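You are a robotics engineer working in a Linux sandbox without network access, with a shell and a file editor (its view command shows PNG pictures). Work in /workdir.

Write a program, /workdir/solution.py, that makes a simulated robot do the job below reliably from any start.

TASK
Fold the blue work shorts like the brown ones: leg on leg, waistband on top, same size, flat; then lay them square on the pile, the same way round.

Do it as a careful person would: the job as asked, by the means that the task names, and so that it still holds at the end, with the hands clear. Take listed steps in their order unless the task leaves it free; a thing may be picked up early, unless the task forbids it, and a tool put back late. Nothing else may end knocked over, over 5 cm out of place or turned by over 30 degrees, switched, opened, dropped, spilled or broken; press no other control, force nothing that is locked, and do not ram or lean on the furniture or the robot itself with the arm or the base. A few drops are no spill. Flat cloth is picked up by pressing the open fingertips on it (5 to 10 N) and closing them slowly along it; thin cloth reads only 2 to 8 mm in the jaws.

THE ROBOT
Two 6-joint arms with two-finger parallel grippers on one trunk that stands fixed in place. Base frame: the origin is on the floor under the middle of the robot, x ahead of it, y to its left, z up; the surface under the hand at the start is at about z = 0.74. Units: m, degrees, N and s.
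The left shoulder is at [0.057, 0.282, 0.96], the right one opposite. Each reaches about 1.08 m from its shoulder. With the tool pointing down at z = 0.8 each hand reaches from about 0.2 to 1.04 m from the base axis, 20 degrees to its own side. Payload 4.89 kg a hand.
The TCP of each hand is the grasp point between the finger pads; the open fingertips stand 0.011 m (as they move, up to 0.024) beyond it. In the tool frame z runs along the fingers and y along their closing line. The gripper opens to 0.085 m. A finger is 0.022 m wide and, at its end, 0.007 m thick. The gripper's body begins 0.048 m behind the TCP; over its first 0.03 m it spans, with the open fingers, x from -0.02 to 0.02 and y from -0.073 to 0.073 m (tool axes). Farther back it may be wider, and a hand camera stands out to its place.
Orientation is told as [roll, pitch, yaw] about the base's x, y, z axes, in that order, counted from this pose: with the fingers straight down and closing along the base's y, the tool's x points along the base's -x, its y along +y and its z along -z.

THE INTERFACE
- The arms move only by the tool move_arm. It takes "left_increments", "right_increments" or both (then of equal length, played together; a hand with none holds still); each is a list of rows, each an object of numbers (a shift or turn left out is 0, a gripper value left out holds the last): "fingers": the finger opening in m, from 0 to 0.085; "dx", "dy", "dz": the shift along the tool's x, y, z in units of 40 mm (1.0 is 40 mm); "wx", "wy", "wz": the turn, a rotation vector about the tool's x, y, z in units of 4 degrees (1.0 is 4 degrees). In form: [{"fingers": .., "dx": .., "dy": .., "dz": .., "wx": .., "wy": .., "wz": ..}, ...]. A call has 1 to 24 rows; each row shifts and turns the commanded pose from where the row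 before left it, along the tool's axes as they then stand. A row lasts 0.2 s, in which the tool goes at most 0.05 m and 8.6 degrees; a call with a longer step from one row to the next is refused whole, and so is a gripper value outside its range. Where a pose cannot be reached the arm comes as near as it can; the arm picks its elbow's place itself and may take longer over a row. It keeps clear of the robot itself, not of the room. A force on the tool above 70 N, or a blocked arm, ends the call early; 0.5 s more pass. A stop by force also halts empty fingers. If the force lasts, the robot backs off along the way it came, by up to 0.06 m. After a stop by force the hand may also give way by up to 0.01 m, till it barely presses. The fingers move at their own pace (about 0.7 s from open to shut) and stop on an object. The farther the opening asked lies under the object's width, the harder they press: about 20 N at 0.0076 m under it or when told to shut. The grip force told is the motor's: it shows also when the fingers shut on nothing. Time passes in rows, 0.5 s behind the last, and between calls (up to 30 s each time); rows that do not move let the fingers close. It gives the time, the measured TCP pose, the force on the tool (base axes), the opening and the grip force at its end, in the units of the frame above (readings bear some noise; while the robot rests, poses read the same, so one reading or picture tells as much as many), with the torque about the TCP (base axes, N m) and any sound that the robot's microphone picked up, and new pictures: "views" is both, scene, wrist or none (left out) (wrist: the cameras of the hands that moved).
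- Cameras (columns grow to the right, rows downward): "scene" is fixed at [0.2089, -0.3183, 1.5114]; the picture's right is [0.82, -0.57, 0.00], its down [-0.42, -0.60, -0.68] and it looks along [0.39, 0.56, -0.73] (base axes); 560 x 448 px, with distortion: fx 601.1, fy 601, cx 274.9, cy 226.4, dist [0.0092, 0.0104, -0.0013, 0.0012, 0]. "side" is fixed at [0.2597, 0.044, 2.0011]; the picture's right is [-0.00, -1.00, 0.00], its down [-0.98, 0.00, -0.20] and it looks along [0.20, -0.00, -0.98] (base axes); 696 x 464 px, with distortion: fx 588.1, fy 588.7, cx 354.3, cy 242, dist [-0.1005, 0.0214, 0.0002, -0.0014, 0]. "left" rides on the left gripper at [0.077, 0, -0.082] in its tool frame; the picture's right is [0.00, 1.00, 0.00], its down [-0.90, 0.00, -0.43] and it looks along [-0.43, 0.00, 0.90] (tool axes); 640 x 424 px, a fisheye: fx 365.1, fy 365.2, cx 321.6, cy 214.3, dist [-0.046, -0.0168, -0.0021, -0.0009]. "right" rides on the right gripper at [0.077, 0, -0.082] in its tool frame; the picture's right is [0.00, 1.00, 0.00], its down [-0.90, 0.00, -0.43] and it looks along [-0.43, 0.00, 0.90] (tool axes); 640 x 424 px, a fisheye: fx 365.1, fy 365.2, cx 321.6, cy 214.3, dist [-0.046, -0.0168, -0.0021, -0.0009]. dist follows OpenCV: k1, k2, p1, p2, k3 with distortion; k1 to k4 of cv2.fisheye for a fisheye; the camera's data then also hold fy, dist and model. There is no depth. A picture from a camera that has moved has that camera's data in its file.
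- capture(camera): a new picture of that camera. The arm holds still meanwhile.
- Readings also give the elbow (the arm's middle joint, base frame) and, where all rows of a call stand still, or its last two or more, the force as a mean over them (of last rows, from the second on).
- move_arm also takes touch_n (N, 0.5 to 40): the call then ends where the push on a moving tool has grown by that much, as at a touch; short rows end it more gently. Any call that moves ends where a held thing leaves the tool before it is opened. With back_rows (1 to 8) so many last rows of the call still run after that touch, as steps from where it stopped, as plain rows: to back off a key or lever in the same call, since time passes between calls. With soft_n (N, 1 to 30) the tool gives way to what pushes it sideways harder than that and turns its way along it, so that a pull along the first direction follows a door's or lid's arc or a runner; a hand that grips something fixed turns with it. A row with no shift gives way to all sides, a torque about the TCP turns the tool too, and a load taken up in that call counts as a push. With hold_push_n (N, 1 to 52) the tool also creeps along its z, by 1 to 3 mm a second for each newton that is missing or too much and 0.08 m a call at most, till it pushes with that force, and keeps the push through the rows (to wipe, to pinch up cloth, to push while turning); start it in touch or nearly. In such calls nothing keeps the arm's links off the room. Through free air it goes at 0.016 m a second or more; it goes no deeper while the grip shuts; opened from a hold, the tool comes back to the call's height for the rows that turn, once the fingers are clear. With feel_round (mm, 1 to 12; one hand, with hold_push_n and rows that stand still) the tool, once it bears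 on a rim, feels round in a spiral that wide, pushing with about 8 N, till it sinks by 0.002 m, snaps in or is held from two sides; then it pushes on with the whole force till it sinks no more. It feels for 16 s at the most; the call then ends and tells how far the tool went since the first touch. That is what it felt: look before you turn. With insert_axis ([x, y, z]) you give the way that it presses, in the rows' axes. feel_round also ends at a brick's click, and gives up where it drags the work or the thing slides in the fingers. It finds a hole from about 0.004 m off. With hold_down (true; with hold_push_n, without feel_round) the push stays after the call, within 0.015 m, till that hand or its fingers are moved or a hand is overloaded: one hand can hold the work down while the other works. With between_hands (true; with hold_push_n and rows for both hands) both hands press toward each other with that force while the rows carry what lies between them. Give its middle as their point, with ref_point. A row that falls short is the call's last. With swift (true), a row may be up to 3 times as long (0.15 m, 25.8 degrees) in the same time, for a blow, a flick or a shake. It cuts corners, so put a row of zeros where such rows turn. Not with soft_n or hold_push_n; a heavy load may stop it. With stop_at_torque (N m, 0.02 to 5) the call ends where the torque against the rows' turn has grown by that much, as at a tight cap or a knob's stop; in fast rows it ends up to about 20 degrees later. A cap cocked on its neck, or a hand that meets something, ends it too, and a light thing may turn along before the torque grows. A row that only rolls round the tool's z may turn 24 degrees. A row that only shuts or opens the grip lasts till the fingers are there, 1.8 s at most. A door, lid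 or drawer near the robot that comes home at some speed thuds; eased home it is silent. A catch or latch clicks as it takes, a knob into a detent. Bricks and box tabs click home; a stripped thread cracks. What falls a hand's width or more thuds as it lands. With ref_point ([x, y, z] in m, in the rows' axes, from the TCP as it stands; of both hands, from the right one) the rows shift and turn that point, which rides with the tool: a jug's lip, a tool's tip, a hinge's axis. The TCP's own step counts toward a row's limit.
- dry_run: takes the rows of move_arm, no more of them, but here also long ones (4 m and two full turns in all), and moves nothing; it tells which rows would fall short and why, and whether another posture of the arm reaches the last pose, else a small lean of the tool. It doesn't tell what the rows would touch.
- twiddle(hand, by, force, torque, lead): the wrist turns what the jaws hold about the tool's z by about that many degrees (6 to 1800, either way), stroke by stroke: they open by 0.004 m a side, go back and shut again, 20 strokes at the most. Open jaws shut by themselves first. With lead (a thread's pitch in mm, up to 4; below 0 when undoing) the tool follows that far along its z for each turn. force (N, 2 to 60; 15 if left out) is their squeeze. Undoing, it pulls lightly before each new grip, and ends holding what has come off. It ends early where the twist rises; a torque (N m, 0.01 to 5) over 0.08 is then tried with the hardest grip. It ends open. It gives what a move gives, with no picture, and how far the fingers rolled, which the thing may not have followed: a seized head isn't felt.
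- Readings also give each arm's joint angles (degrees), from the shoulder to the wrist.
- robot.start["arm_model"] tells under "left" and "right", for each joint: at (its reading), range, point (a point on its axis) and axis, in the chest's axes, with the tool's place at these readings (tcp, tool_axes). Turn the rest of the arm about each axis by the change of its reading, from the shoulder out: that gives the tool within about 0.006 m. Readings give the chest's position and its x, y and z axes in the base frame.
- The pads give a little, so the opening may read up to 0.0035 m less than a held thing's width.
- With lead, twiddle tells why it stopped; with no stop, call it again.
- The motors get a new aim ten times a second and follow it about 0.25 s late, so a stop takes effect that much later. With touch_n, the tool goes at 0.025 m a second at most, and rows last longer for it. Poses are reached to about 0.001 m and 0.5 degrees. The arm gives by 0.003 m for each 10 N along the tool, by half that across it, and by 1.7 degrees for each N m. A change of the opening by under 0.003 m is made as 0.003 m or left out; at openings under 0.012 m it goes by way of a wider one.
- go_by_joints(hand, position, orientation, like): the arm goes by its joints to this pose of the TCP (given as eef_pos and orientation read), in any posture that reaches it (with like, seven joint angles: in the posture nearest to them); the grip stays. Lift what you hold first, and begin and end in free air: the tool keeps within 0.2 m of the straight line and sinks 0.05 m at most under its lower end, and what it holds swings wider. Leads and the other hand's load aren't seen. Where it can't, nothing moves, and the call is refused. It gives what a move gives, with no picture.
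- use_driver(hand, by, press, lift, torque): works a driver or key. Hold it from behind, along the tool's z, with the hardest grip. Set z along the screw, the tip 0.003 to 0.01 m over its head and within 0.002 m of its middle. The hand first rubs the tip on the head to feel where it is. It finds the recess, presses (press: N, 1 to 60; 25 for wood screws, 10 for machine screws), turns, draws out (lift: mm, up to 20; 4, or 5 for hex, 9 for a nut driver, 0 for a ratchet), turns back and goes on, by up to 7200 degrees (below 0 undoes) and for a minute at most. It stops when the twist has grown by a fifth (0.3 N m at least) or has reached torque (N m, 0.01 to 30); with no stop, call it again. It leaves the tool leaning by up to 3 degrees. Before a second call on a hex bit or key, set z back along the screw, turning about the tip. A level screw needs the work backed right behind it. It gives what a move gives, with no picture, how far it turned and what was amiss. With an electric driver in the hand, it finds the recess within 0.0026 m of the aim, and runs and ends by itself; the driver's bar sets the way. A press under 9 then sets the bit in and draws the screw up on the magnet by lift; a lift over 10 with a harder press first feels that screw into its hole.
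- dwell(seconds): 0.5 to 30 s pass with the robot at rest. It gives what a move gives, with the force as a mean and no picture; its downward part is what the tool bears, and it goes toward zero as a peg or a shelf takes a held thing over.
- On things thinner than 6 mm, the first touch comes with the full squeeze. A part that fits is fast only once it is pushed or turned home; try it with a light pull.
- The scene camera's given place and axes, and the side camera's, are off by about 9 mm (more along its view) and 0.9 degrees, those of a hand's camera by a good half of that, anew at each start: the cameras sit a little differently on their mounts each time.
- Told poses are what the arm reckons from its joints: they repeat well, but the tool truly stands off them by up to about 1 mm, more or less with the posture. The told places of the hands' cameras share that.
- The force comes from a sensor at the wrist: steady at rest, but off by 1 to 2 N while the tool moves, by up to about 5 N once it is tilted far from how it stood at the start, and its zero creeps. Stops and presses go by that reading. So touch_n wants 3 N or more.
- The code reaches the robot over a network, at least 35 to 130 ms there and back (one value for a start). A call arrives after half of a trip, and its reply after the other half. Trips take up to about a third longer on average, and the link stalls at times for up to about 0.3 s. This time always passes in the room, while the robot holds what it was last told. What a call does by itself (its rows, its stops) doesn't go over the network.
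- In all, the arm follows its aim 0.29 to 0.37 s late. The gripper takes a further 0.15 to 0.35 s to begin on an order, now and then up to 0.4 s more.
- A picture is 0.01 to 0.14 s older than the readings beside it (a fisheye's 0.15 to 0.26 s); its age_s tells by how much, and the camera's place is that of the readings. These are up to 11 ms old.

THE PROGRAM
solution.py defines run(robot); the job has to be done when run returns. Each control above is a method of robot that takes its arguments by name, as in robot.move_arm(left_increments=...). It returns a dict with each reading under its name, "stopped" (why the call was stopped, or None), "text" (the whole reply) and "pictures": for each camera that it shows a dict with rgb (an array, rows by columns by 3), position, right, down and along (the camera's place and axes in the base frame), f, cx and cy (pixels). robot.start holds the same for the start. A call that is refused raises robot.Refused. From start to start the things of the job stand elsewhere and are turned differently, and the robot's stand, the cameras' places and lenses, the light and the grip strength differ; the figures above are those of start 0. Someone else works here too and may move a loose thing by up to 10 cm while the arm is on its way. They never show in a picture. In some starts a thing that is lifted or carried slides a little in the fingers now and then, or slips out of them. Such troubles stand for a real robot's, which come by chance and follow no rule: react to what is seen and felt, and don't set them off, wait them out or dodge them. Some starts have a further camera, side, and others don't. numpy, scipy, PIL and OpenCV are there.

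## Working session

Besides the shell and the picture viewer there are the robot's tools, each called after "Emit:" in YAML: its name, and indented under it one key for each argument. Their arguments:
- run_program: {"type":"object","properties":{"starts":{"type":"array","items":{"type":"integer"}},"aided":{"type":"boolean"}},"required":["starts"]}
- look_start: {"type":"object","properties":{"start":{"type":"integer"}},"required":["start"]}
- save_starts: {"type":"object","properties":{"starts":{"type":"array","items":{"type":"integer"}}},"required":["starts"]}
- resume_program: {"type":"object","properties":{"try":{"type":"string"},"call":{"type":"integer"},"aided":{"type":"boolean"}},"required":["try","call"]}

Start 0 reads:
time_s: 0.0
left_eef_pos: [0.6939, 0.2731, 0.9925]
left_orientation: [0.0, 0.0, 0.0]
left_contact_force: [0.0, 0.0, 0.0]
left_wrist_torque: [0.0, 0.0, 0.0]
left_finger_gap: 0.0852
left_finger_force: 0.2
left_joint angles: [1.2, 22.5, 0.0, 85.0, 107.6, 90.0, 1.1]
left_elbow: [0.2232, 0.4099, 1.3531]
right_eef_pos: [0.5434, -0.1394, 1.0661]
right_orientation: [0.0, -0.1, 0.0]
right_contact_force: [0.0, 0.0, 0.0]
right_wrist_torque: [0.0, 0.0, 0.0]
right_finger_gap: 0.0852
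right_finger_force: 0.0
right_joint angles: [16.3, 7.7, 0.0, 93.0, 100.8, 90.0, 16.3]
right_elbow: [0.1132, -0.3971, 1.3811]
chest position: [-0.0, -0.0002, 0.9599]
chest axes: [[1.0, 0.0, 0.0], [0.0, 1.0, 0.0], [0.0, 0.0, 1.0]]
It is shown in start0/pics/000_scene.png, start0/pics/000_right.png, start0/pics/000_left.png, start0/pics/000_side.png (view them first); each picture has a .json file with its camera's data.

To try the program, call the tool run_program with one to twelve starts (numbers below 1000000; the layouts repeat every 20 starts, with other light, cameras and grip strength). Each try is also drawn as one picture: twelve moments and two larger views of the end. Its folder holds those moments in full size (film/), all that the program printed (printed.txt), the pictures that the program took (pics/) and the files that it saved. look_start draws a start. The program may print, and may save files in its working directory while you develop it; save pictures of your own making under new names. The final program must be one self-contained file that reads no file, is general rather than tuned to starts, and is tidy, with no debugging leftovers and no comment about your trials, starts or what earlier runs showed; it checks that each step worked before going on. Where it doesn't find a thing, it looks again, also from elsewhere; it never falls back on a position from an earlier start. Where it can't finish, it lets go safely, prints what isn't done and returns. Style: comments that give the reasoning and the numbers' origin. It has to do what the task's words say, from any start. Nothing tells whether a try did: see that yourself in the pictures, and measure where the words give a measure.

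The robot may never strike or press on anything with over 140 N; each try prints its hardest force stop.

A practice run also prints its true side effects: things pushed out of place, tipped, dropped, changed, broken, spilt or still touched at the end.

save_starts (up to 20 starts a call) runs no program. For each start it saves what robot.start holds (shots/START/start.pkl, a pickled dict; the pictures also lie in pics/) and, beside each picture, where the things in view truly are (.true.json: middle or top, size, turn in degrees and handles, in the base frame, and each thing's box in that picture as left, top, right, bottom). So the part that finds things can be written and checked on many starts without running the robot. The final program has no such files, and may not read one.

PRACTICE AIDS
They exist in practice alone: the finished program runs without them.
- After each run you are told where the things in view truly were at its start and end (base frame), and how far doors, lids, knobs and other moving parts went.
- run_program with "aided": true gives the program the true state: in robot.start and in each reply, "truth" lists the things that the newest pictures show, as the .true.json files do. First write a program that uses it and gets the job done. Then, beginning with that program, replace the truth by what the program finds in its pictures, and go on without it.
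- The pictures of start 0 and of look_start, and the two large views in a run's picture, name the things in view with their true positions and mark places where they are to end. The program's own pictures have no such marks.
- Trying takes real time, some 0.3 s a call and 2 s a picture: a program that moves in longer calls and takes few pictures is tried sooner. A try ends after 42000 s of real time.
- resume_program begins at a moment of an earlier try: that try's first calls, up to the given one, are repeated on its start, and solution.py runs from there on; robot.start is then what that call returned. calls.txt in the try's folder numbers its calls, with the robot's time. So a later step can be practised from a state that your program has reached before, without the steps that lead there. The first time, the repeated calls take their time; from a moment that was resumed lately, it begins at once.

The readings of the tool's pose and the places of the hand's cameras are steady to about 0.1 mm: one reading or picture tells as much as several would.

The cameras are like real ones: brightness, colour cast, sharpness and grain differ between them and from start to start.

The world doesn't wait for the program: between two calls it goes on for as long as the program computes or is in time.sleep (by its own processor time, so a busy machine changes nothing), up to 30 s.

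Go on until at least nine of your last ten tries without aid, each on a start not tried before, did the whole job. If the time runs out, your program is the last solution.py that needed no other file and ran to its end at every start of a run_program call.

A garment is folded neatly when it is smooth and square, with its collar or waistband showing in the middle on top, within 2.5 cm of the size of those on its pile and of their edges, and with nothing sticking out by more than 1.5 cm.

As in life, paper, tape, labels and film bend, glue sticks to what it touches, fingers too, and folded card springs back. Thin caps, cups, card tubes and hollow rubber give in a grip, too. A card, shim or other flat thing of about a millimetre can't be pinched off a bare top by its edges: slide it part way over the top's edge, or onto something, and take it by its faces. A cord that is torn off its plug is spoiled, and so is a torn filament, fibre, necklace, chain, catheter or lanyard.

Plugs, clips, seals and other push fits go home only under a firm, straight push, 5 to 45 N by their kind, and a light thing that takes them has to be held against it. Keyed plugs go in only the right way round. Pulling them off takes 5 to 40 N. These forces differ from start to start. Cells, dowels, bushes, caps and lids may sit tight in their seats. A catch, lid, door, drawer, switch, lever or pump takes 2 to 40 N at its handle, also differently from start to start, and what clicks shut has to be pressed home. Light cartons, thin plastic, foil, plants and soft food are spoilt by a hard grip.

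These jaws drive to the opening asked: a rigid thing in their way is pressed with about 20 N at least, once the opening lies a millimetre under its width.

```bash
cd /workdir; ls -laR . | head -50; cat start0/pics/*.json; nproc; free -g; python3 -c "import numpy, scipy, cv2, PIL, sys; print(sys.version, numpy.__version__, scipy.__version__, cv2.__version__)"
```

```text
.:
total 16
drwxr-xr-x  4 agent agent 4096 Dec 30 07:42 .
drwxr-xr-x 22 root  root  4096 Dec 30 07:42 ..
drwxr-xr-x  2 agent agent 4096 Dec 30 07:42 pics
drwxr-xr-x  3 agent agent 4096 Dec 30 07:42 start0

./pics:
total 8
drwxr-xr-x 2 agent agent 4096 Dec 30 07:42 .
drwxr-xr-x 4 agent agent 4096 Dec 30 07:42 ..

./start0:
total 12
drwxr-xr-x 3 agent agent 4096 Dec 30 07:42 .
drwxr-xr-x 4 agent agent 4096 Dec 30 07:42 ..
drwxr-xr-x 2 agent agent 4096 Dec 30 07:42 pics

./start0/pics:
total 1408
drwxr-xr-x 2 agent agent   4096 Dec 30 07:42 .
drwxr-xr-x 3 agent agent   4096 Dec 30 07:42 ..
-rw-r--r-- 1 agent agent    272 Jan  1  1970 000_left.json
-rw-r--r-- 1 agent agent 274520 Jan  1  1970 000_left.png
-rw-r--r-- 1 agent agent    272 Jan  1  1970 000_right.json
-rw-r--r-- 1 agent agent 389869 Jan  1  1970 000_right.png
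-rw-r--r-- 1 agent agent    277 Jan  1  1970 000_scene.json
-rw-r--r-- 1 agent agent 308135 Jan  1  1970 000_scene.png
-rw-r--r-- 1 agent agent    274 Jan  1  1970 000_side.json
-rw-r--r-- 1 agent agent 431838 Jan  1  1970 000_side.png
{"position": [0.6177, 0.2736, 1.0743], "right": [0.001, 1.0, 0.0007], "down": [0.9027, -0.0011, 0.4304], "along": [0.4304, 0.0002, -0.9027], "f": 365.1, "cx": 321.6, "cy": 214.3, "fy": 365.2, "dist": [-0.046, -0.0168, -0.0021, -0.0009], "model": "fisheye", "age_s": 0.208}{"position": [0.4671, -0.1396, 1.1479], "right": [0.0003, 1.0, 0.0014], "down": [0.9023, -0.0009, 0.431], "along": [0.431, 0.0011, -0.9023], "f": 365.1, "cx": 321.6, "cy": 214.3, "fy": 365.2, "dist": [-0.046, -0.0168, -0.0021, -0.0009], "model": "fisheye", "age_s": 0.229}{"position": [0.2089, -0.3183, 1.5114], "right": [0.8194, -0.5732, 0.0], "down": [-0.4206, -0.6012, -0.6795], "along": [0.3895, 0.5568, -0.7337], "f": 601.1, "cx": 274.9, "cy": 226.4, "fy": 601.0, "dist": [0.0092, 0.0104, -0.0013, 0.0012, 0], "model": "radial", "age_s": 0.017}{"position": [0.2597, 0.044, 2.0011], "right": [-0.0016, -1.0, 0.0], "down": [-0.9801, 0.0015, -0.1984], "along": [0.1984, -0.0003, -0.9801], "f": 588.1, "cx": 354.3, "cy": 242.0, "fy": 588.7, "dist": [-0.1005, 0.0214, 0.0002, -0.0014, 0], "model": "radial", "age_s": 0.022}2
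               total        used        free      shared  buff/cache   available
Mem:               3           0           3           0           0           3
Swap:              0           0           0
3.13.15 (main, Aug  5 2026, 12:25:43) [GCC 15.3.0] 2.3.5 1.16.1 4.12.0
```

View /workdir/start0/pics/000_scene.png

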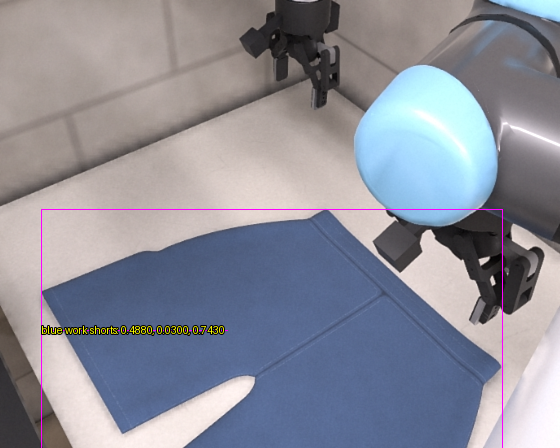

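View /workdir/start0/pics/000_side.png

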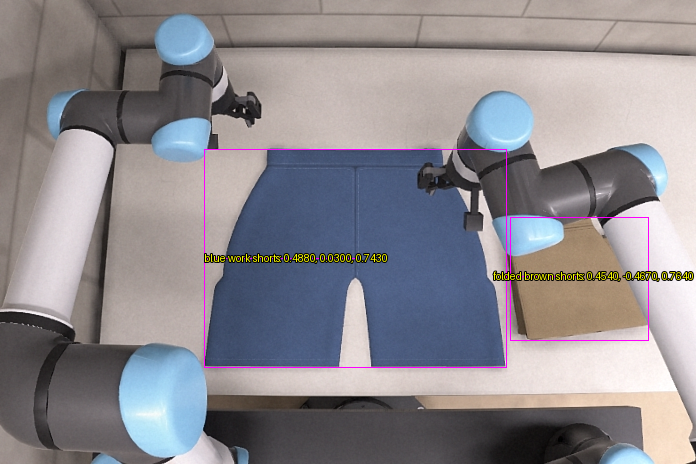

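View /workdir/start0/pics/000_left.png

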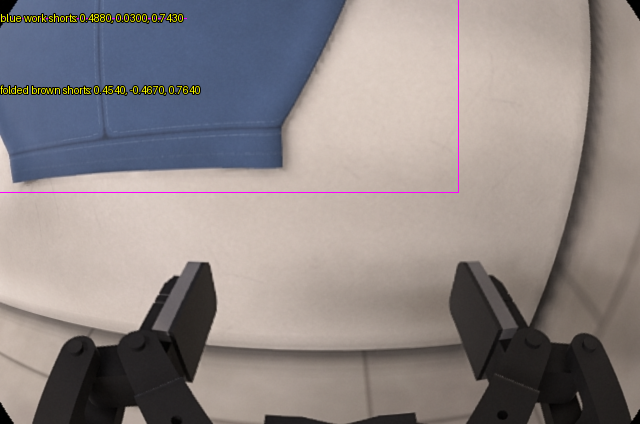

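View /workdir/start0/pics/000_right.png

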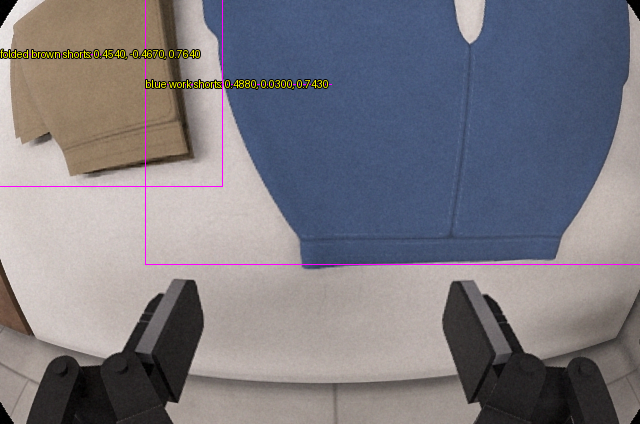

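Emit:
save_starts:
  starts: [0,1,2,3,4,5,6,7,8,9,10,11,12,13,14,15,16,17,18,19]

```text
shots/0: start.pkl, pics/000_scene.true.json, pics/000_right.true.json, pics/000_left.true.json, pics/000_side.true.json
shots/1: start.pkl, pics/000_scene.true.json, pics/000_right.true.json, pics/000_left.true.json, pics/000_side.true.json
shots/2: start.pkl, pics/000_scene.true.json, pics/000_right.true.json, pics/000_left.true.json, pics/000_side.true.json
shots/3: start.pkl, pics/000_scene.true.json, pics/000_right.true.json, pics/000_left.true.json, pics/000_side.true.json
shots/4: start.pkl, pics/000_scene.true.json, pics/000_right.true.json, pics/000_left.true.json, pics/000_side.true.json
shots/5: start.pkl, pics/000_scene.true.json, pics/000_right.true.json, pics/000_left.true.json, pics/000_side.true.json
shots/6: start.pkl, pics/000_scene.true.json, pics/000_right.true.json, pics/000_left.true.json, pics/000_side.true.json
shots/7: start.pkl, pics/000_scene.true.json, pics/000_right.true.json, pics/000_left.true.json, pics/000_side.true.json
shots/8: start.pkl, pics/000_scene.true.json, pics/000_right.true.json, pics/000_left.true.json, pics/000_side.true.json
shots/9: start.pkl, pics/000_scene.true.json, pics/000_right.true.json, pics/000_left.true.json, pics/000_side.true.json
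shots/10: start.pkl, pics/000_scene.true.json, pics/000_right.true.json, pics/000_left.true.json, pics/000_side.true.json
shots/11: start.pkl, pics/000_scene.true.json, pics/000_right.true.json, pics/000_left.true.json, pics/000_side.true.json
shots/12: start.pkl, pics/000_scene.true.json, pics/000_right.true.json, pics/000_left.true.json, pics/000_side.true.json
shots/13: start.pkl, pics/000_scene.true.json, pics/000_right.true.json, pics/000_left.true.json, pics/000_side.true.json
shots/14: start.pkl, pics/000_scene.true.json, pics/000_right.true.json, pics/000_left.true.json, pics/000_side.true.json
shots/15: start.pkl, pics/000_scene.true.json, pics/000_right.true.json, pics/000_left.true.json, pics/000_side.true.json
shots/16: start.pkl, pics/000_scene.true.json, pics/000_right.true.json, pics/000_left.true.json, pics/000_side.true.json
shots/17: start.pkl, pics/000_scene.true.json, pics/000_right.true.json, pics/000_left.true.json, pics/000_side.true.json
shots/18: start.pkl, pics/000_scene.true.json, pics/000_right.true.json, pics/000_left.true.json, pics/000_side.true.json
shots/19: start.pkl, pics/000_scene.true.json, pics/000_right.true.json, pics/000_left.true.json, pics/000_side.true.json
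```

```bash
cd /workdir; cat shots/0/pics/000_side.true.json; echo; cat shots/0/pics/000_scene.true.json; echo; python3 -c "
import pickle, json
d=pickle.load(open('shots/0/start.pkl','rb'))
for k,v in d.items():
    if k=='pictures':
        for c,p in v.items(): print(c,{a:(b if a!='rgb' else b.shape) for a,b in p.items()})
    else: print(k,':',v)
for i in range(20):
    d=pickle.load(open(f'shots/{i}/start.pkl','rb'))
    print(i,list(d['pictures']),d['left_eef_pos'],d['right_eef_pos'],d['left_orientation'],d['right_orientation'],d['chest position'])
    print('   ',open(f'shots/{i}/pics/000_side.true.json').read().replace('\n','').replace('  ',''))
"
```

```text
{"time_s": 0.0, "things": [{"name": "blue work shorts", "centre": [0.488, 0.03, 0.743], "corners": [[0.25, 0.347, 0.746], [0.25, -0.287, 0.746], [0.729, -0.165, 0.75], [0.73, 0.229, 0.746]], "top_z": 0.757, "own_corners": [[0.25, -0.287, 0.746], [0.25, 0.347, 0.746], [0.73, 0.229, 0.746], [0.729, -0.165, 0.75]], "lies_open": 1.0, "neck": [0.73, 0.03, 0.743], "box": [204, 149, 506, 367]}, {"name": "folded brown shorts", "centre": [0.454, -0.467, 0.764], "size": [0.317, 0.278, 0.016], "yaw": -83.0, "tilt": 0, "foot_top_z": [0.756, 0.772], "box": [510, 217, 648, 340]}]}
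{"time_s": 0.0, "things": [{"name": "blue work shorts", "centre": [0.488, 0.03, 0.743], "corners": [[0.25, 0.347, 0.746], [0.25, -0.287, 0.746], [0.729, -0.165, 0.75], [0.73, 0.229, 0.746]], "top_z": 0.757, "own_corners": [[0.25, -0.287, 0.746], [0.25, 0.347, 0.746], [0.73, 0.229, 0.746], [0.729, -0.165, 0.75]], "lies_open": 1.0, "neck": [0.73, 0.03, 0.743], "box": [41, 209, 502, 454]}, {"name": "folded brown shorts", "centre": [0.454, -0.467, 0.764], "size": [0.317, 0.278, 0.016], "yaw": -83.0, "tilt": 0, "foot_top_z": [0.756, 0.772]}]}
stopped : None
text : time_s: 0.0
left_eef_pos: [0.6939, 0.2731, 0.9925]
left_orientation: [0.0, 0.0, 0.0]
left_contact_force: [0.0, 0.0, 0.0]
left_wrist_torque: [0.0, 0.0, 0.0]
left_finger_gap: 0.0852
left_finger_force: 0.2
left_joint angles: [1.2, 22.5, 0.0, 85.0, 107.6, 90.0, 1.1]
left_elbow: [0.2232, 0.4099, 1.3531]
right_eef_pos: [0.5434, -0.1394, 1.0661]
right_orientation: [0.0, -0.1, 0.0]
right_contact_force: [0.0, 0.0, 0.0]
right_wrist_torque: [0.0, 0.0, 0.0]
right_finger_gap: 0.0852
right_finger_force: 0.0
right_joint angles: [16.3, 7.7, 0.0, 93.0, 100.8, 90.0, 16.3]
right_elbow: [0.1132, -0.3971, 1.3811]
chest position: [-0.0, -0.0002, 0.9599]
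chest axes: [[1.0, 0.0, 0.0], [0.0, 1.0, 0.0], [0.0, 0.0, 1.0]]
time_s : 0.0
left_eef_pos : [0.6939, 0.2731, 0.9925]
left_orientation : [0.0, 0.0, 0.0]
left_contact_force : [0.0, 0.0, 0.0]
left_wrist_torque : [0.0, 0.0, 0.0]
left_finger_gap : 0.0852
left_finger_force : 0.2
left_joint angles : [1.2, 22.5, 0.0, 85.0, 107.6, 90.0, 1.1]
left_elbow : [0.2232, 0.4099, 1.3531]
right_eef_pos : [0.5434, -0.1394, 1.0661]
right_orientation : [0.0, -0.1, 0.0]
right_contact_force : [0.0, 0.0, 0.0]
right_wrist_torque : [0.0, 0.0, 0.0]
right_finger_gap : 0.0852
right_finger_force : 0.0
right_joint angles : [16.3, 7.7, 0.0, 93.0, 100.8, 90.0, 16.3]
right_elbow : [0.1132, -0.3971, 1.3811]
chest position : [-0.0, -0.0002, 0.9599]
chest axes : [[1.0, 0.0, 0.0], [0.0, 1.0, 0.0], [0.0, 0.0, 1.0]]
scene {'position': array([ 0.2089, -0.3183,  1.5114]), 'right': array([ 0.8194, -0.5732,  0.    ]), 'down': array([-0.4206, -0.6012, -0.6795]), 'along': array([ 0.3895,  0.5568, -0.7337]), 'f': 601.1, 'cx': 274.9, 'cy': 226.4, 'fy': 601.0, 'dist': array([ 0.0092,  0.0104, -0.0013,  0.0012,  0.    ]), 'model': 'radial', 'age_s': 0.017, 'rgb': (448, 560, 3)}
right {'position': array([ 0.4671, -0.1396,  1.1479]), 'right': array([3.0e-04, 1.0e+00, 1.4e-03]), 'down': array([ 9.023e-01, -9.000e-04,  4.310e-01]), 'along': array([ 0.431 ,  0.0011, -0.9023]), 'f': 365.1, 'cx': 321.6, 'cy': 214.3, 'fy': 365.2, 'dist': array([-0.046 , -0.0168, -0.0021, -0.0009]), 'model': 'fisheye', 'age_s': 0.229, 'rgb': (424, 640, 3)}
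left {'position': array([0.6177, 0.2736, 1.0743]), 'right': array([1.e-03, 1.e+00, 7.e-04]), 'down': array([ 0.9027, -0.0011,  0.4304]), 'along': array([ 4.304e-01,  2.000e-04, -9.027e-01]), 'f': 365.1, 'cx': 321.6, 'cy': 214.3, 'fy': 365.2, 'dist': array([-0.046 , -0.0168, -0.0021, -0.0009]), 'model': 'fisheye', 'age_s': 0.208, 'rgb': (424, 640, 3)}
side {'position': array([0.2597, 0.044 , 2.0011]), 'right': array([-0.0016, -1.    ,  0.    ]), 'down': array([-0.9801,  0.0015, -0.1984]), 'along': array([ 1.984e-01, -3.000e-04, -9.801e-01]), 'f': 588.1, 'cx': 354.3, 'cy': 242.0, 'fy': 588.7, 'dist': array([-0.1005,  0.0214,  0.0002, -0.0014,  0.    ]), 'model': 'radial', 'age_s': 0.022, 'rgb': (464, 696, 3)}
arm_model : {'left': {'at': [1.15, 22.52, 0.0, 85.0, 107.55, 89.99, 1.12], 'range': [[-170.0, 170.0], [-95.0, 112.0], [0.0, 0.0], [2.0, 164.0], [-66.0, 273.0], [-170.0, 170.0], [-175.0, 175.0]], 'point': [[0.06, 0.42, 0.0], [0.0572, 0.282, 0.0], [0.0572, 0.282, 0.0], [0.2226, 0.4097, 0.3926], [0.5963, 0.4022, 0.2746], [0.5938, 0.2753, 0.2746], [0.6938, 0.2732, 0.1747]], 'axis': [[0.0, 0.0, -1.0], [0.0201, 0.9998, 0.0], [0.0, 0.0, 0.0], [0.0201, 0.9998, 0.0], [-0.0201, -0.9998, 0.0], [0.9998, -0.0201, 0.0005], [-0.0005, 0.0002, 1.0]], 'slides': [False, False, False, False, False, False, False], 'tcp': [0.6939, 0.2732, 0.0326], 'tool_axes': [[-1.0, 0.0005, -0.0005], [0.0005, 1.0, -0.0002], [0.0005, -0.0002, -1.0]]}, 'right': {'at': [16.25, 7.74, 0.0, 93.02, 100.84, 89.99, 16.26], 'range': [[-170.0, 170.0], [-95.0, 112.0], [0.0, 0.0], [2.0, 164.0], [-66.0, 273.0], [-170.0, 170.0], [-175.0, 175.0]], 'point': [[0.06, -0.42, 0.0], [0.0214, -0.2875, 0.0], [0.0214, -0.2875, 0.0], [0.113, -0.3973, 0.4211], [0.4827, -0.2895, 0.348], [0.4471, -0.1675, 0.348], [0.5433, -0.1395, 0.2481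]], 'axis': [[0.0, 0.0, 1.0], [-0.2799, 0.96, 0.0], [0.0, 0.0, 0.0], [-0.2799, 0.96, 0.0], [0.2799, -0.96, 0.0], [-0.96, -0.2799, -0.0014], [0.0013, 0.0006, -1.0]], 'slides': [False, False, False, False, False, False, False], 'tcp': [0.5434, -0.1394, 0.1061], 'tool_axes': [[-1.0, 0.0001, -0.0013], [0.0001, 1.0, 0.0006], [0.0013, 0.0006, -1.0]]}}
0 ['scene', 'right', 'left', 'side'] [0.6939, 0.2731, 0.9925] [0.5434, -0.1394, 1.0661] [0.0, 0.0, 0.0] [0.0, -0.1, 0.0] [-0.0, -0.0002, 0.9599]
    {"time_s": 0.0, "things": [{"name": "blue work shorts", "centre": [0.488, 0.03, 0.743], "corners": [[0.25, 0.347, 0.746], [0.25, -0.287, 0.746], [0.729, -0.165, 0.75], [0.73, 0.229, 0.746]], "top_z": 0.757, "own_corners": [[0.25, -0.287, 0.746], [0.25, 0.347, 0.746], [0.73, 0.229, 0.746], [0.729, -0.165, 0.75]], "lies_open": 1.0, "neck": [0.73, 0.03, 0.743], "box": [204, 149, 506, 367]}, {"name": "folded brown shorts", "centre": [0.454, -0.467, 0.764], "size": [0.317, 0.278, 0.016], "yaw": -83.0, "tilt": 0, "foot_top_z": [0.756, 0.772], "box": [510, 217, 648, 340]}]}
1 ['scene', 'right', 'left', 'side'] [0.6283, 0.2895, 0.9862] [0.58, -0.1529, 0.9975] [0.0, 0.0, 0.0] [0.0, 0.0, 0.1] [0.0001, 0.0, 0.96]
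    {"time_s": 0.0, "things": [{"name": "blue work shorts", "centre": [0.538, 0.03, 0.743], "corners": [[0.3, 0.347, 0.746], [0.3, -0.287, 0.746], [0.779, -0.165, 0.75], [0.779, 0.229, 0.746]], "top_z": 0.757, "own_corners": [[0.3, -0.287, 0.746], [0.3, 0.347, 0.746], [0.779, 0.229, 0.746], [0.779, -0.165, 0.75]], "lies_open": 1.0, "neck": [0.78, 0.03, 0.743], "box": [89, 158, 513, 493]}, {"name": "folded brown shorts", "centre": [0.463, -0.52, 0.764], "size": [0.317, 0.278, 0.016], "yaw": -69.0, "tilt": 0, "foot_top_z": [0.756, 0.772], "box": [403, 34, 568, 177]}, {"name": "folded brown shorts", "centre": [0.466, -0.512, 0.748], "size": [0.317, 0.278, 0.016], "yaw": -72.0, "tilt": 0, "foot_top_z": [0.74, 0.756], "box": [395, 49, 550, 186]}]}
2 ['scene', 'right', 'left', 'side'] [0.5982, 0.2788, 1.0602] [0.6884, -0.1907, 1.0028] [0.0, 0.1, 0.0] [0.0, -0.1, 0.0] [-0.0001, -0.0001, 0.96]
    {"time_s": 0.0, "things": [{"name": "blue work shorts", "centre": [0.488, 0.03, 0.743], "corners": [[0.25, 0.347, 0.746], [0.25, -0.287, 0.746], [0.729, -0.165, 0.75], [0.73, 0.229, 0.746]], "top_z": 0.757, "own_corners": [[0.25, -0.287, 0.746], [0.25, 0.347, 0.746], [0.73, 0.229, 0.746], [0.729, -0.165, 0.75]], "lies_open": 1.0, "neck": [0.73, 0.03, 0.743], "box": [205, 145, 545, 413]}]}
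3 ['scene', 'right', 'left', 'side'] [0.5271, 0.4109, 1.0308] [0.542, -0.1434, 1.0493] [0.0, 0.1, 0.1] [0.0, 0.0, 0.0] [-0.0001, 0.0002, 0.9601]
    {"time_s": 0.0, "things": [{"name": "blue work shorts", "centre": [0.538, 0.13, 0.743], "corners": [[0.3, 0.447, 0.746], [0.3, -0.187, 0.746], [0.779, -0.065, 0.75], [0.78, 0.329, 0.746]], "top_z": 0.757, "own_corners": [[0.3, -0.187, 0.746], [0.3, 0.447, 0.746], [0.78, 0.329, 0.746], [0.779, -0.065, 0.75]], "lies_open": 1.0, "neck": [0.78, 0.13, 0.743], "box": [103, 114, 511, 492]}, {"name": "folded brown shorts", "centre": [0.489, -0.42, 0.764], "size": [0.317, 0.278, 0.016], "yaw": -96.0, "tilt": 0, "foot_top_z": [0.756, 0.772], "box": [542, 303, 726, 492]}, {"name": "folded brown shorts", "centre": [0.495, -0.415, 0.748], "size": [0.317, 0.278, 0.016], "yaw": -99.0, "tilt": 0, "foot_top_z": [0.74, 0.756], "box": [536, 300, 639, 456]}]}
4 ['scene', 'right', 'left', 'side'] [0.5044, 0.3116, 1.0446] [0.6478, -0.1852, 1.0758] [0.0, 0.0, 0.0] [0.0, 0.0, 0.0] [0.0001, -0.0, 0.96]
    {"time_s": 0.0, "things": [{"name": "blue work shorts", "centre": [0.488, 0.03, 0.743], "corners": [[0.25, 0.347, 0.746], [0.25, -0.287, 0.746], [0.729, -0.165, 0.75], [0.73, 0.229, 0.746]], "top_z": 0.757, "own_corners": [[0.25, -0.287, 0.746], [0.25, 0.347, 0.746], [0.73, 0.229, 0.746], [0.729, -0.165, 0.75]], "lies_open": 1.0, "neck": [0.73, 0.03, 0.743], "box": [187, 162, 599, 454]}]}
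5 ['scene', 'right', 'left', 'side'] [0.5563, 0.2639, 1.0495] [0.6444, -0.2059, 1.0619] [0.0, -0.1, 0.0] [0.0, 0.0, 0.0] [-0.0002, 0.0003, 0.9599]
    {"time_s": 0.0, "things": [{"name": "blue work shorts", "centre": [0.488, 0.03, 0.743], "corners": [[0.25, 0.347, 0.746], [0.25, -0.287, 0.746], [0.729, -0.165, 0.75], [0.73, 0.229, 0.746]], "top_z": 0.757, "own_corners": [[0.25, -0.287, 0.746], [0.25, 0.347, 0.746], [0.73, 0.229, 0.746], [0.729, -0.165, 0.75]], "lies_open": 1.0, "neck": [0.73, 0.03, 0.743], "box": [237, 148, 594, 489]}]}
6 ['scene', 'right', 'left', 'side'] [0.5354, 0.3783, 1.0401] [0.5395, -0.1533, 1.0201] [0.0, 0.0, 0.1] [0.0, 0.0, 0.0] [0.0, -0.0001, 0.96]
    {"time_s": 0.0, "things": [{"name": "blue work shorts", "centre": [0.488, 0.08, 0.743], "corners": [[0.25, 0.397, 0.746], [0.25, -0.237, 0.746], [0.729, -0.115, 0.75], [0.73, 0.279, 0.746]], "top_z": 0.757, "own_corners": [[0.25, -0.237, 0.746], [0.25, 0.397, 0.746], [0.73, 0.279, 0.746], [0.729, -0.115, 0.75]], "lies_open": 1.0, "neck": [0.73, 0.08, 0.743], "box": [107, 100, 520, 462]}, {"name": "folded brown shorts", "centre": [0.453, -0.476, 0.764], "size": [0.317, 0.278, 0.016], "yaw": -84.0, "tilt": 0, "foot_top_z": [0.756, 0.772], "box": [584, 269, 727, 475]}, {"name": "folded brown shorts", "centre": [0.457, -0.469, 0.748], "size": [0.317, 0.278, 0.016], "yaw": -86.0, "tilt": 0, "foot_top_z": [0.74, 0.756], "box": [574, 265, 670, 439]}]}
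7 ['scene', 'right', 'left', 'side'] [0.4976, 0.2579, 1.075] [0.6072, -0.217, 1.0786] [0.0, 0.0, 0.0] [0.1, 0.1, -0.2] [-0.0001, -0.0001, 0.9602]
    {"time_s": 0.0, "things": [{"name": "blue work shorts", "centre": [0.488, 0.03, 0.743], "corners": [[0.25, 0.347, 0.746], [0.25, -0.287, 0.746], [0.729, -0.165, 0.75], [0.73, 0.229, 0.746]], "top_z": 0.757, "own_corners": [[0.25, -0.287, 0.746], [0.25, 0.347, 0.746], [0.73, 0.229, 0.746], [0.729, -0.165, 0.75]], "lies_open": 1.0, "neck": [0.73, 0.03, 0.743], "box": [155, 133, 578, 433]}]}
8 ['scene', 'right', 'left', 'side'] [0.7184, 0.3392, 0.9754] [0.6176, -0.2687, 1.0199] [0.1, 0.0, -0.1] [0.0, -0.1, -0.1] [0.0, -0.0, 0.96]
    {"time_s": 0.0, "things": [{"name": "blue work shorts", "centre": [0.488, 0.03, 0.743], "corners": [[0.25, 0.347, 0.746], [0.25, -0.287, 0.746], [0.729, -0.165, 0.75], [0.73, 0.229, 0.746]], "top_z": 0.757, "own_corners": [[0.25, -0.287, 0.746], [0.25, 0.347, 0.746], [0.73, 0.229, 0.746], [0.729, -0.165, 0.75]], "lies_open": 1.0, "neck": [0.73, 0.03, 0.743], "box": [166, 158, 508, 409]}, {"name": "folded brown shorts", "centre": [0.476, -0.487, 0.764], "size": [0.317, 0.278, 0.016], "yaw": -87.0, "tilt": 0, "foot_top_z": [0.756, 0.772], "box": [504, 201, 669, 343]}, {"name": "folded brown shorts", "centre": [0.481, -0.481, 0.748], "size": [0.317, 0.278, 0.016], "yaw": -90.0, "tilt": 0, "foot_top_z": [0.74, 0.756], "box": [501, 203, 564, 337]}]}
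9 ['scene', 'right', 'left', 'side'] [0.5138, 0.303, 1.0539] [0.6932, -0.1874, 0.9749] [0.0, 0.0, 0.0] [-0.1, 0.1, 0.0] [0.0002, -0.0001, 0.9601]
    {"time_s": 0.0, "things": [{"name": "blue work shorts", "centre": [0.588, 0.03, 0.743], "corners": [[0.35, 0.347, 0.746], [0.35, -0.287, 0.746], [0.829, -0.165, 0.75], [0.83, 0.229, 0.746]], "top_z": 0.757, "own_corners": [[0.35, -0.287, 0.746], [0.35, 0.347, 0.746], [0.83, 0.229, 0.746], [0.829, -0.165, 0.75]], "lies_open": 1.0, "neck": [0.83, 0.03, 0.743], "box": [171, 106, 600, 404]}, {"name": "folded brown shorts", "centre": [0.475, -0.475, 0.764], "size": [0.317, 0.278, 0.016], "yaw": -83.0, "tilt": 0, "foot_top_z": [0.756, 0.772], "box": [598, 236, 727, 421]}, {"name": "folded brown shorts", "centre": [0.48, -0.468, 0.748], "size": [0.317, 0.278, 0.016], "yaw": -86.0, "tilt": 0, "foot_top_z": [0.74, 0.756], "box": [592, 237, 686, 413]}]}
10 ['scene', 'right', 'left', 'side'] [0.5472, 0.3207, 1.0767] [0.5512, -0.1024, 1.0526] [0.1, 0.0, 0.1] [-0.1, 0.0, 0.0] [-0.0001, 0.0001, 0.9601]
    {"time_s": 0.0, "things": [{"name": "blue work shorts", "centre": [0.588, 0.08, 0.743], "corners": [[0.35, 0.397, 0.746], [0.35, -0.237, 0.746], [0.829, -0.115, 0.75], [0.83, 0.279, 0.746]], "top_z": 0.757, "own_corners": [[0.35, -0.237, 0.746], [0.35, 0.397, 0.746], [0.83, 0.279, 0.746], [0.829, -0.115, 0.75]], "lies_open": 1.0, "neck": [0.83, 0.08, 0.743], "box": [134, 66, 559, 419]}, {"name": "folded brown shorts", "centre": [0.569, -0.447, 0.764], "size": [0.317, 0.278, 0.016], "yaw": -96.0, "tilt": 0, "foot_top_z": [0.756, 0.772], "box": [599, 211, 726, 397]}, {"name": "folded brown shorts", "centre": [0.575, -0.442, 0.748], "size": [0.317, 0.278, 0.016], "yaw": -98.0, "tilt": 0, "foot_top_z": [0.74, 0.756], "box": [589, 190, 726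, 397]}]}
11 ['scene', 'right', 'left', 'side'] [0.4791, 0.3695, 1.0238] [0.5588, -0.0452, 1.0485] [0.0, 0.1, 0.0] [0.0, 0.0, 0.0] [0.0, -0.0, 0.9599]
    {"time_s": 0.0, "things": [{"name": "blue work shorts", "centre": [0.488, 0.13, 0.743], "corners": [[0.25, 0.447, 0.746], [0.25, -0.187, 0.746], [0.729, -0.065, 0.75], [0.73, 0.329, 0.746]], "top_z": 0.757, "own_corners": [[0.25, -0.187, 0.746], [0.25, 0.447, 0.746], [0.73, 0.329, 0.746], [0.729, -0.065, 0.75]], "lies_open": 1.0, "neck": [0.73, 0.13, 0.743], "box": [71, 187, 498, 493]}]}
12 ['scene', 'right', 'left', 'side'] [0.5002, 0.3448, 1.0717] [0.5261, -0.1933, 1.0679] [0.0, 0.1, 0.1] [0.0, 0.0, 0.0] [0.0001, 0.0, 0.96]
    {"time_s": 0.0, "things": [{"name": "blue work shorts", "centre": [0.538, 0.08, 0.743], "corners": [[0.3, 0.397, 0.746], [0.3, -0.237, 0.746], [0.779, -0.115, 0.75], [0.78, 0.279, 0.746]], "top_z": 0.757, "own_corners": [[0.3, -0.237, 0.746], [0.3, 0.397, 0.746], [0.78, 0.279, 0.746], [0.779, -0.115, 0.75]], "lies_open": 1.0, "neck": [0.78, 0.08, 0.743], "box": [97, 64, 499, 389]}, {"name": "folded brown shorts", "centre": [0.543, -0.44, 0.764], "size": [0.317, 0.278, 0.016], "yaw": -70.0, "tilt": 0, "foot_top_z": [0.756, 0.772], "box": [475, 120, 699, 286]}, {"name": "folded brown shorts", "centre": [0.546, -0.432, 0.748], "size": [0.317, 0.278, 0.016], "yaw": -72.0, "tilt": 0, "foot_top_z": [0.74, 0.756], "box": [469, 126, 557, 284]}]}
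13 ['scene', 'right', 'left', 'side'] [0.6248, 0.3194, 1.0051] [0.5632, -0.2153, 1.073] [0.0, 0.0, 0.0] [0.0, 0.0, 0.0] [-0.0001, -0.0, 0.9597]
    {"time_s": 0.0, "things": [{"name": "blue work shorts", "centre": [0.538, 0.03, 0.743], "corners": [[0.3, 0.347, 0.746], [0.3, -0.287, 0.746], [0.779, -0.165, 0.75], [0.78, 0.229, 0.746]], "top_z": 0.757, "own_corners": [[0.3, -0.287, 0.746], [0.3, 0.347, 0.746], [0.78, 0.229, 0.746], [0.779, -0.165, 0.75]], "lies_open": 1.0, "neck": [0.78, 0.03, 0.743], "box": [171, 141, 469, 416]}, {"name": "folded brown shorts", "centre": [0.509, -0.503, 0.764], "size": [0.317, 0.278, 0.016], "yaw": -97.0, "tilt": 0, "foot_top_z": [0.756, 0.772], "box": [488, 293, 591, 433]}, {"name": "folded brown shorts", "centre": [0.515, -0.498, 0.748], "size": [0.317, 0.278, 0.016], "yaw": -99.0, "tilt": 0, "foot_top_z": [0.74, 0.756], "box": [484, 305, 586, 433]}]}
14 ['scene', 'right', 'left', 'side'] [0.6616, 0.4165, 0.994] [0.6888, -0.3042, 1.0564] [0.0, 0.0, 0.0] [0.1, -0.1, 0.1] [-0.0, 0.0001, 0.96]
    {"time_s": 0.0, "things": [{"name": "blue work shorts", "centre": [0.488, 0.03, 0.743], "corners": [[0.25, 0.347, 0.746], [0.25, -0.287, 0.746], [0.729, -0.165, 0.75], [0.729, 0.229, 0.746]], "top_z": 0.757, "own_corners": [[0.25, -0.287, 0.746], [0.25, 0.347, 0.746], [0.729, 0.229, 0.746], [0.729, -0.165, 0.75]], "lies_open": 1.0, "neck": [0.73, 0.03, 0.743], "box": [214, 164, 559, 422]}, {"name": "folded brown shorts", "centre": [0.454, -0.526, 0.764], "size": [0.317, 0.278, 0.016], "yaw": -69.0, "tilt": 0, "foot_top_z": [0.756, 0.772], "box": [557, 214, 727, 375]}, {"name": "folded brown shorts", "centre": [0.457, -0.519, 0.748], "size": [0.317, 0.278, 0.016], "yaw": -72.0, "tilt": 0, "foot_top_z": [0.74, 0.756], "box": [551, 215, 677, 372]}]}
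15 ['scene', 'right', 'left', 'side'] [0.5022, 0.2509, 1.0785] [0.5074, -0.2395, 1.0575] [0.0, -0.1, 0.2] [0.0, -0.1, 0.0] [0.0001, -0.0002, 0.96]
    {"time_s": 0.0, "things": [{"name": "blue work shorts", "centre": [0.538, 0.03, 0.743], "corners": [[0.3, 0.347, 0.746], [0.3, -0.287, 0.746], [0.779, -0.165, 0.75], [0.78, 0.229, 0.746]], "top_z": 0.757, "own_corners": [[0.3, -0.287, 0.746], [0.3, 0.347, 0.746], [0.78, 0.229, 0.746], [0.779, -0.165, 0.75]], "lies_open": 1.0, "neck": [0.78, 0.03, 0.743], "box": [181, 115, 591, 493]}, {"name": "folded brown shorts", "centre": [0.508, -0.5, 0.764], "size": [0.317, 0.278, 0.016], "yaw": -86.0, "tilt": 0, "foot_top_z": [0.756, 0.772], "box": [505, 95, 720, 253]}, {"name": "folded brown shorts", "centre": [0.513, -0.493, 0.748], "size": [0.317, 0.278, 0.016], "yaw": -89.0, "tilt": 0, "foot_top_z": [0.74, 0.756], "box": [499, 111, 710, 254]}]}
16 ['scene', 'right', 'left', 'side'] [0.6201, 0.3722, 0.9963] [0.6231, -0.1586, 0.992] [0.0, 0.0, 0.1] [0.0, 0.0, 0.1] [-0.0002, -0.0, 0.9601]
    {"time_s": 0.0, "things": [{"name": "blue work shorts", "centre": [0.588, 0.08, 0.743], "corners": [[0.35, 0.397, 0.746], [0.35, -0.237, 0.746], [0.829, -0.114, 0.75], [0.829, 0.279, 0.746]], "top_z": 0.757, "own_corners": [[0.35, -0.237, 0.746], [0.35, 0.397, 0.746], [0.829, 0.279, 0.746], [0.829, -0.114, 0.75]], "lies_open": 1.0, "neck": [0.83, 0.08, 0.743], "box": [105, 81, 525, 454]}, {"name": "folded brown shorts", "centre": [0.502, -0.443, 0.764], "size": [0.317, 0.278, 0.016], "yaw": -84.0, "tilt": 0, "foot_top_z": [0.756, 0.772], "box": [559, 281, 726, 491]}, {"name": "folded brown shorts", "centre": [0.507, -0.436, 0.748], "size": [0.317, 0.278, 0.016], "yaw": -87.0, "tilt": 0, "foot_top_z": [0.74, 0.756], "box": [549, 276, 614, 456]}]}
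17 ['scene', 'right', 'left', 'side'] [0.6624, 0.4007, 1.0357] [0.535, -0.1683, 0.9959] [0.0, 0.0, 0.0] [0.0, 0.0, 0.0] [-0.0, -0.0002, 0.9599]
    {"time_s": 0.0, "things": [{"name": "blue work shorts", "centre": [0.538, 0.03, 0.743], "corners": [[0.3, 0.347, 0.746], [0.3, -0.287, 0.746], [0.779, -0.165, 0.75], [0.78, 0.229, 0.746]], "top_z": 0.757, "own_corners": [[0.3, -0.287, 0.746], [0.3, 0.347, 0.746], [0.78, 0.229, 0.746], [0.779, -0.165, 0.75]], "lies_open": 1.0, "neck": [0.78, 0.03, 0.743], "box": [223, 169, 519, 410]}, {"name": "folded brown shorts", "centre": [0.557, -0.496, 0.764], "size": [0.317, 0.278, 0.016], "yaw": -116.0, "tilt": 0, "foot_top_z": [0.756, 0.772], "box": [535, 266, 667, 393]}, {"name": "folded brown shorts", "centre": [0.565, -0.492, 0.748], "size": [0.317, 0.278, 0.016], "yaw": -118.0, "tilt": 0, "foot_top_z": [0.74, 0.756], "box": [531, 286, 640, 391]}]}
18 ['scene', 'right', 'left', 'side'] [0.6663, 0.4212, 1.0128] [0.5514, -0.1023, 1.0157] [0.0, 0.0, 0.0] [0.0, 0.0, 0.0] [0.0, 0.0, 0.9597]
    {"time_s": 0.0, "things": [{"name": "blue work shorts", "centre": [0.488, 0.13, 0.743], "corners": [[0.25, 0.447, 0.746], [0.25, -0.187, 0.746], [0.729, -0.065, 0.75], [0.73, 0.329, 0.746]], "top_z": 0.757, "own_corners": [[0.25, -0.187, 0.746], [0.25, 0.447, 0.746], [0.73, 0.329, 0.746], [0.729, -0.065, 0.75]], "lies_open": 1.0, "neck": [0.73, 0.13, 0.743], "box": [143, 142, 559, 433]}, {"name": "folded brown shorts", "centre": [0.425, -0.378, 0.764], "size": [0.317, 0.278, 0.016], "yaw": -96.0, "tilt": 0, "foot_top_z": [0.756, 0.772], "box": [574, 231, 726, 420]}, {"name": "folded brown shorts", "centre": [0.431, -0.373, 0.748], "size": [0.317, 0.278, 0.016], "yaw": -98.0, "tilt": 0, "foot_top_z": [0.74, 0.756], "box": [564, 227, 726, 421]}]}
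19 ['scene', 'right', 'left', 'side'] [0.5864, 0.2561, 1.0621] [0.6097, -0.2046, 1.0238] [0.0, 0.0, 0.0] [-0.1, 0.1, 0.0] [0.0, -0.0, 0.9601]
    {"time_s": 0.0, "things": [{"name": "blue work shorts", "centre": [0.538, 0.03, 0.743], "corners": [[0.3, 0.347, 0.746], [0.3, -0.287, 0.746], [0.779, -0.165, 0.75], [0.78, 0.229, 0.746]], "top_z": 0.757, "own_corners": [[0.3, -0.287, 0.746], [0.3, 0.347, 0.746], [0.78, 0.229, 0.746], [0.779, -0.165, 0.75]], "lies_open": 1.0, "neck": [0.78, 0.03, 0.743], "box": [154, 121, 592, 421]}, {"name": "folded brown shorts", "centre": [0.531, -0.528, 0.764], "size": [0.317, 0.278, 0.016], "yaw": -72.0, "tilt": 0, "foot_top_z": [0.756, 0.772], "box": [581, 160, 726, 341]}, {"name": "folded brown shorts", "centre": [0.534, -0.521, 0.748], "size": [0.317, 0.278, 0.016], "yaw": -74.0, "tilt": 0, "foot_top_z": [0.74, 0.756], "box": [574, 171, 670, 339]}]}
```

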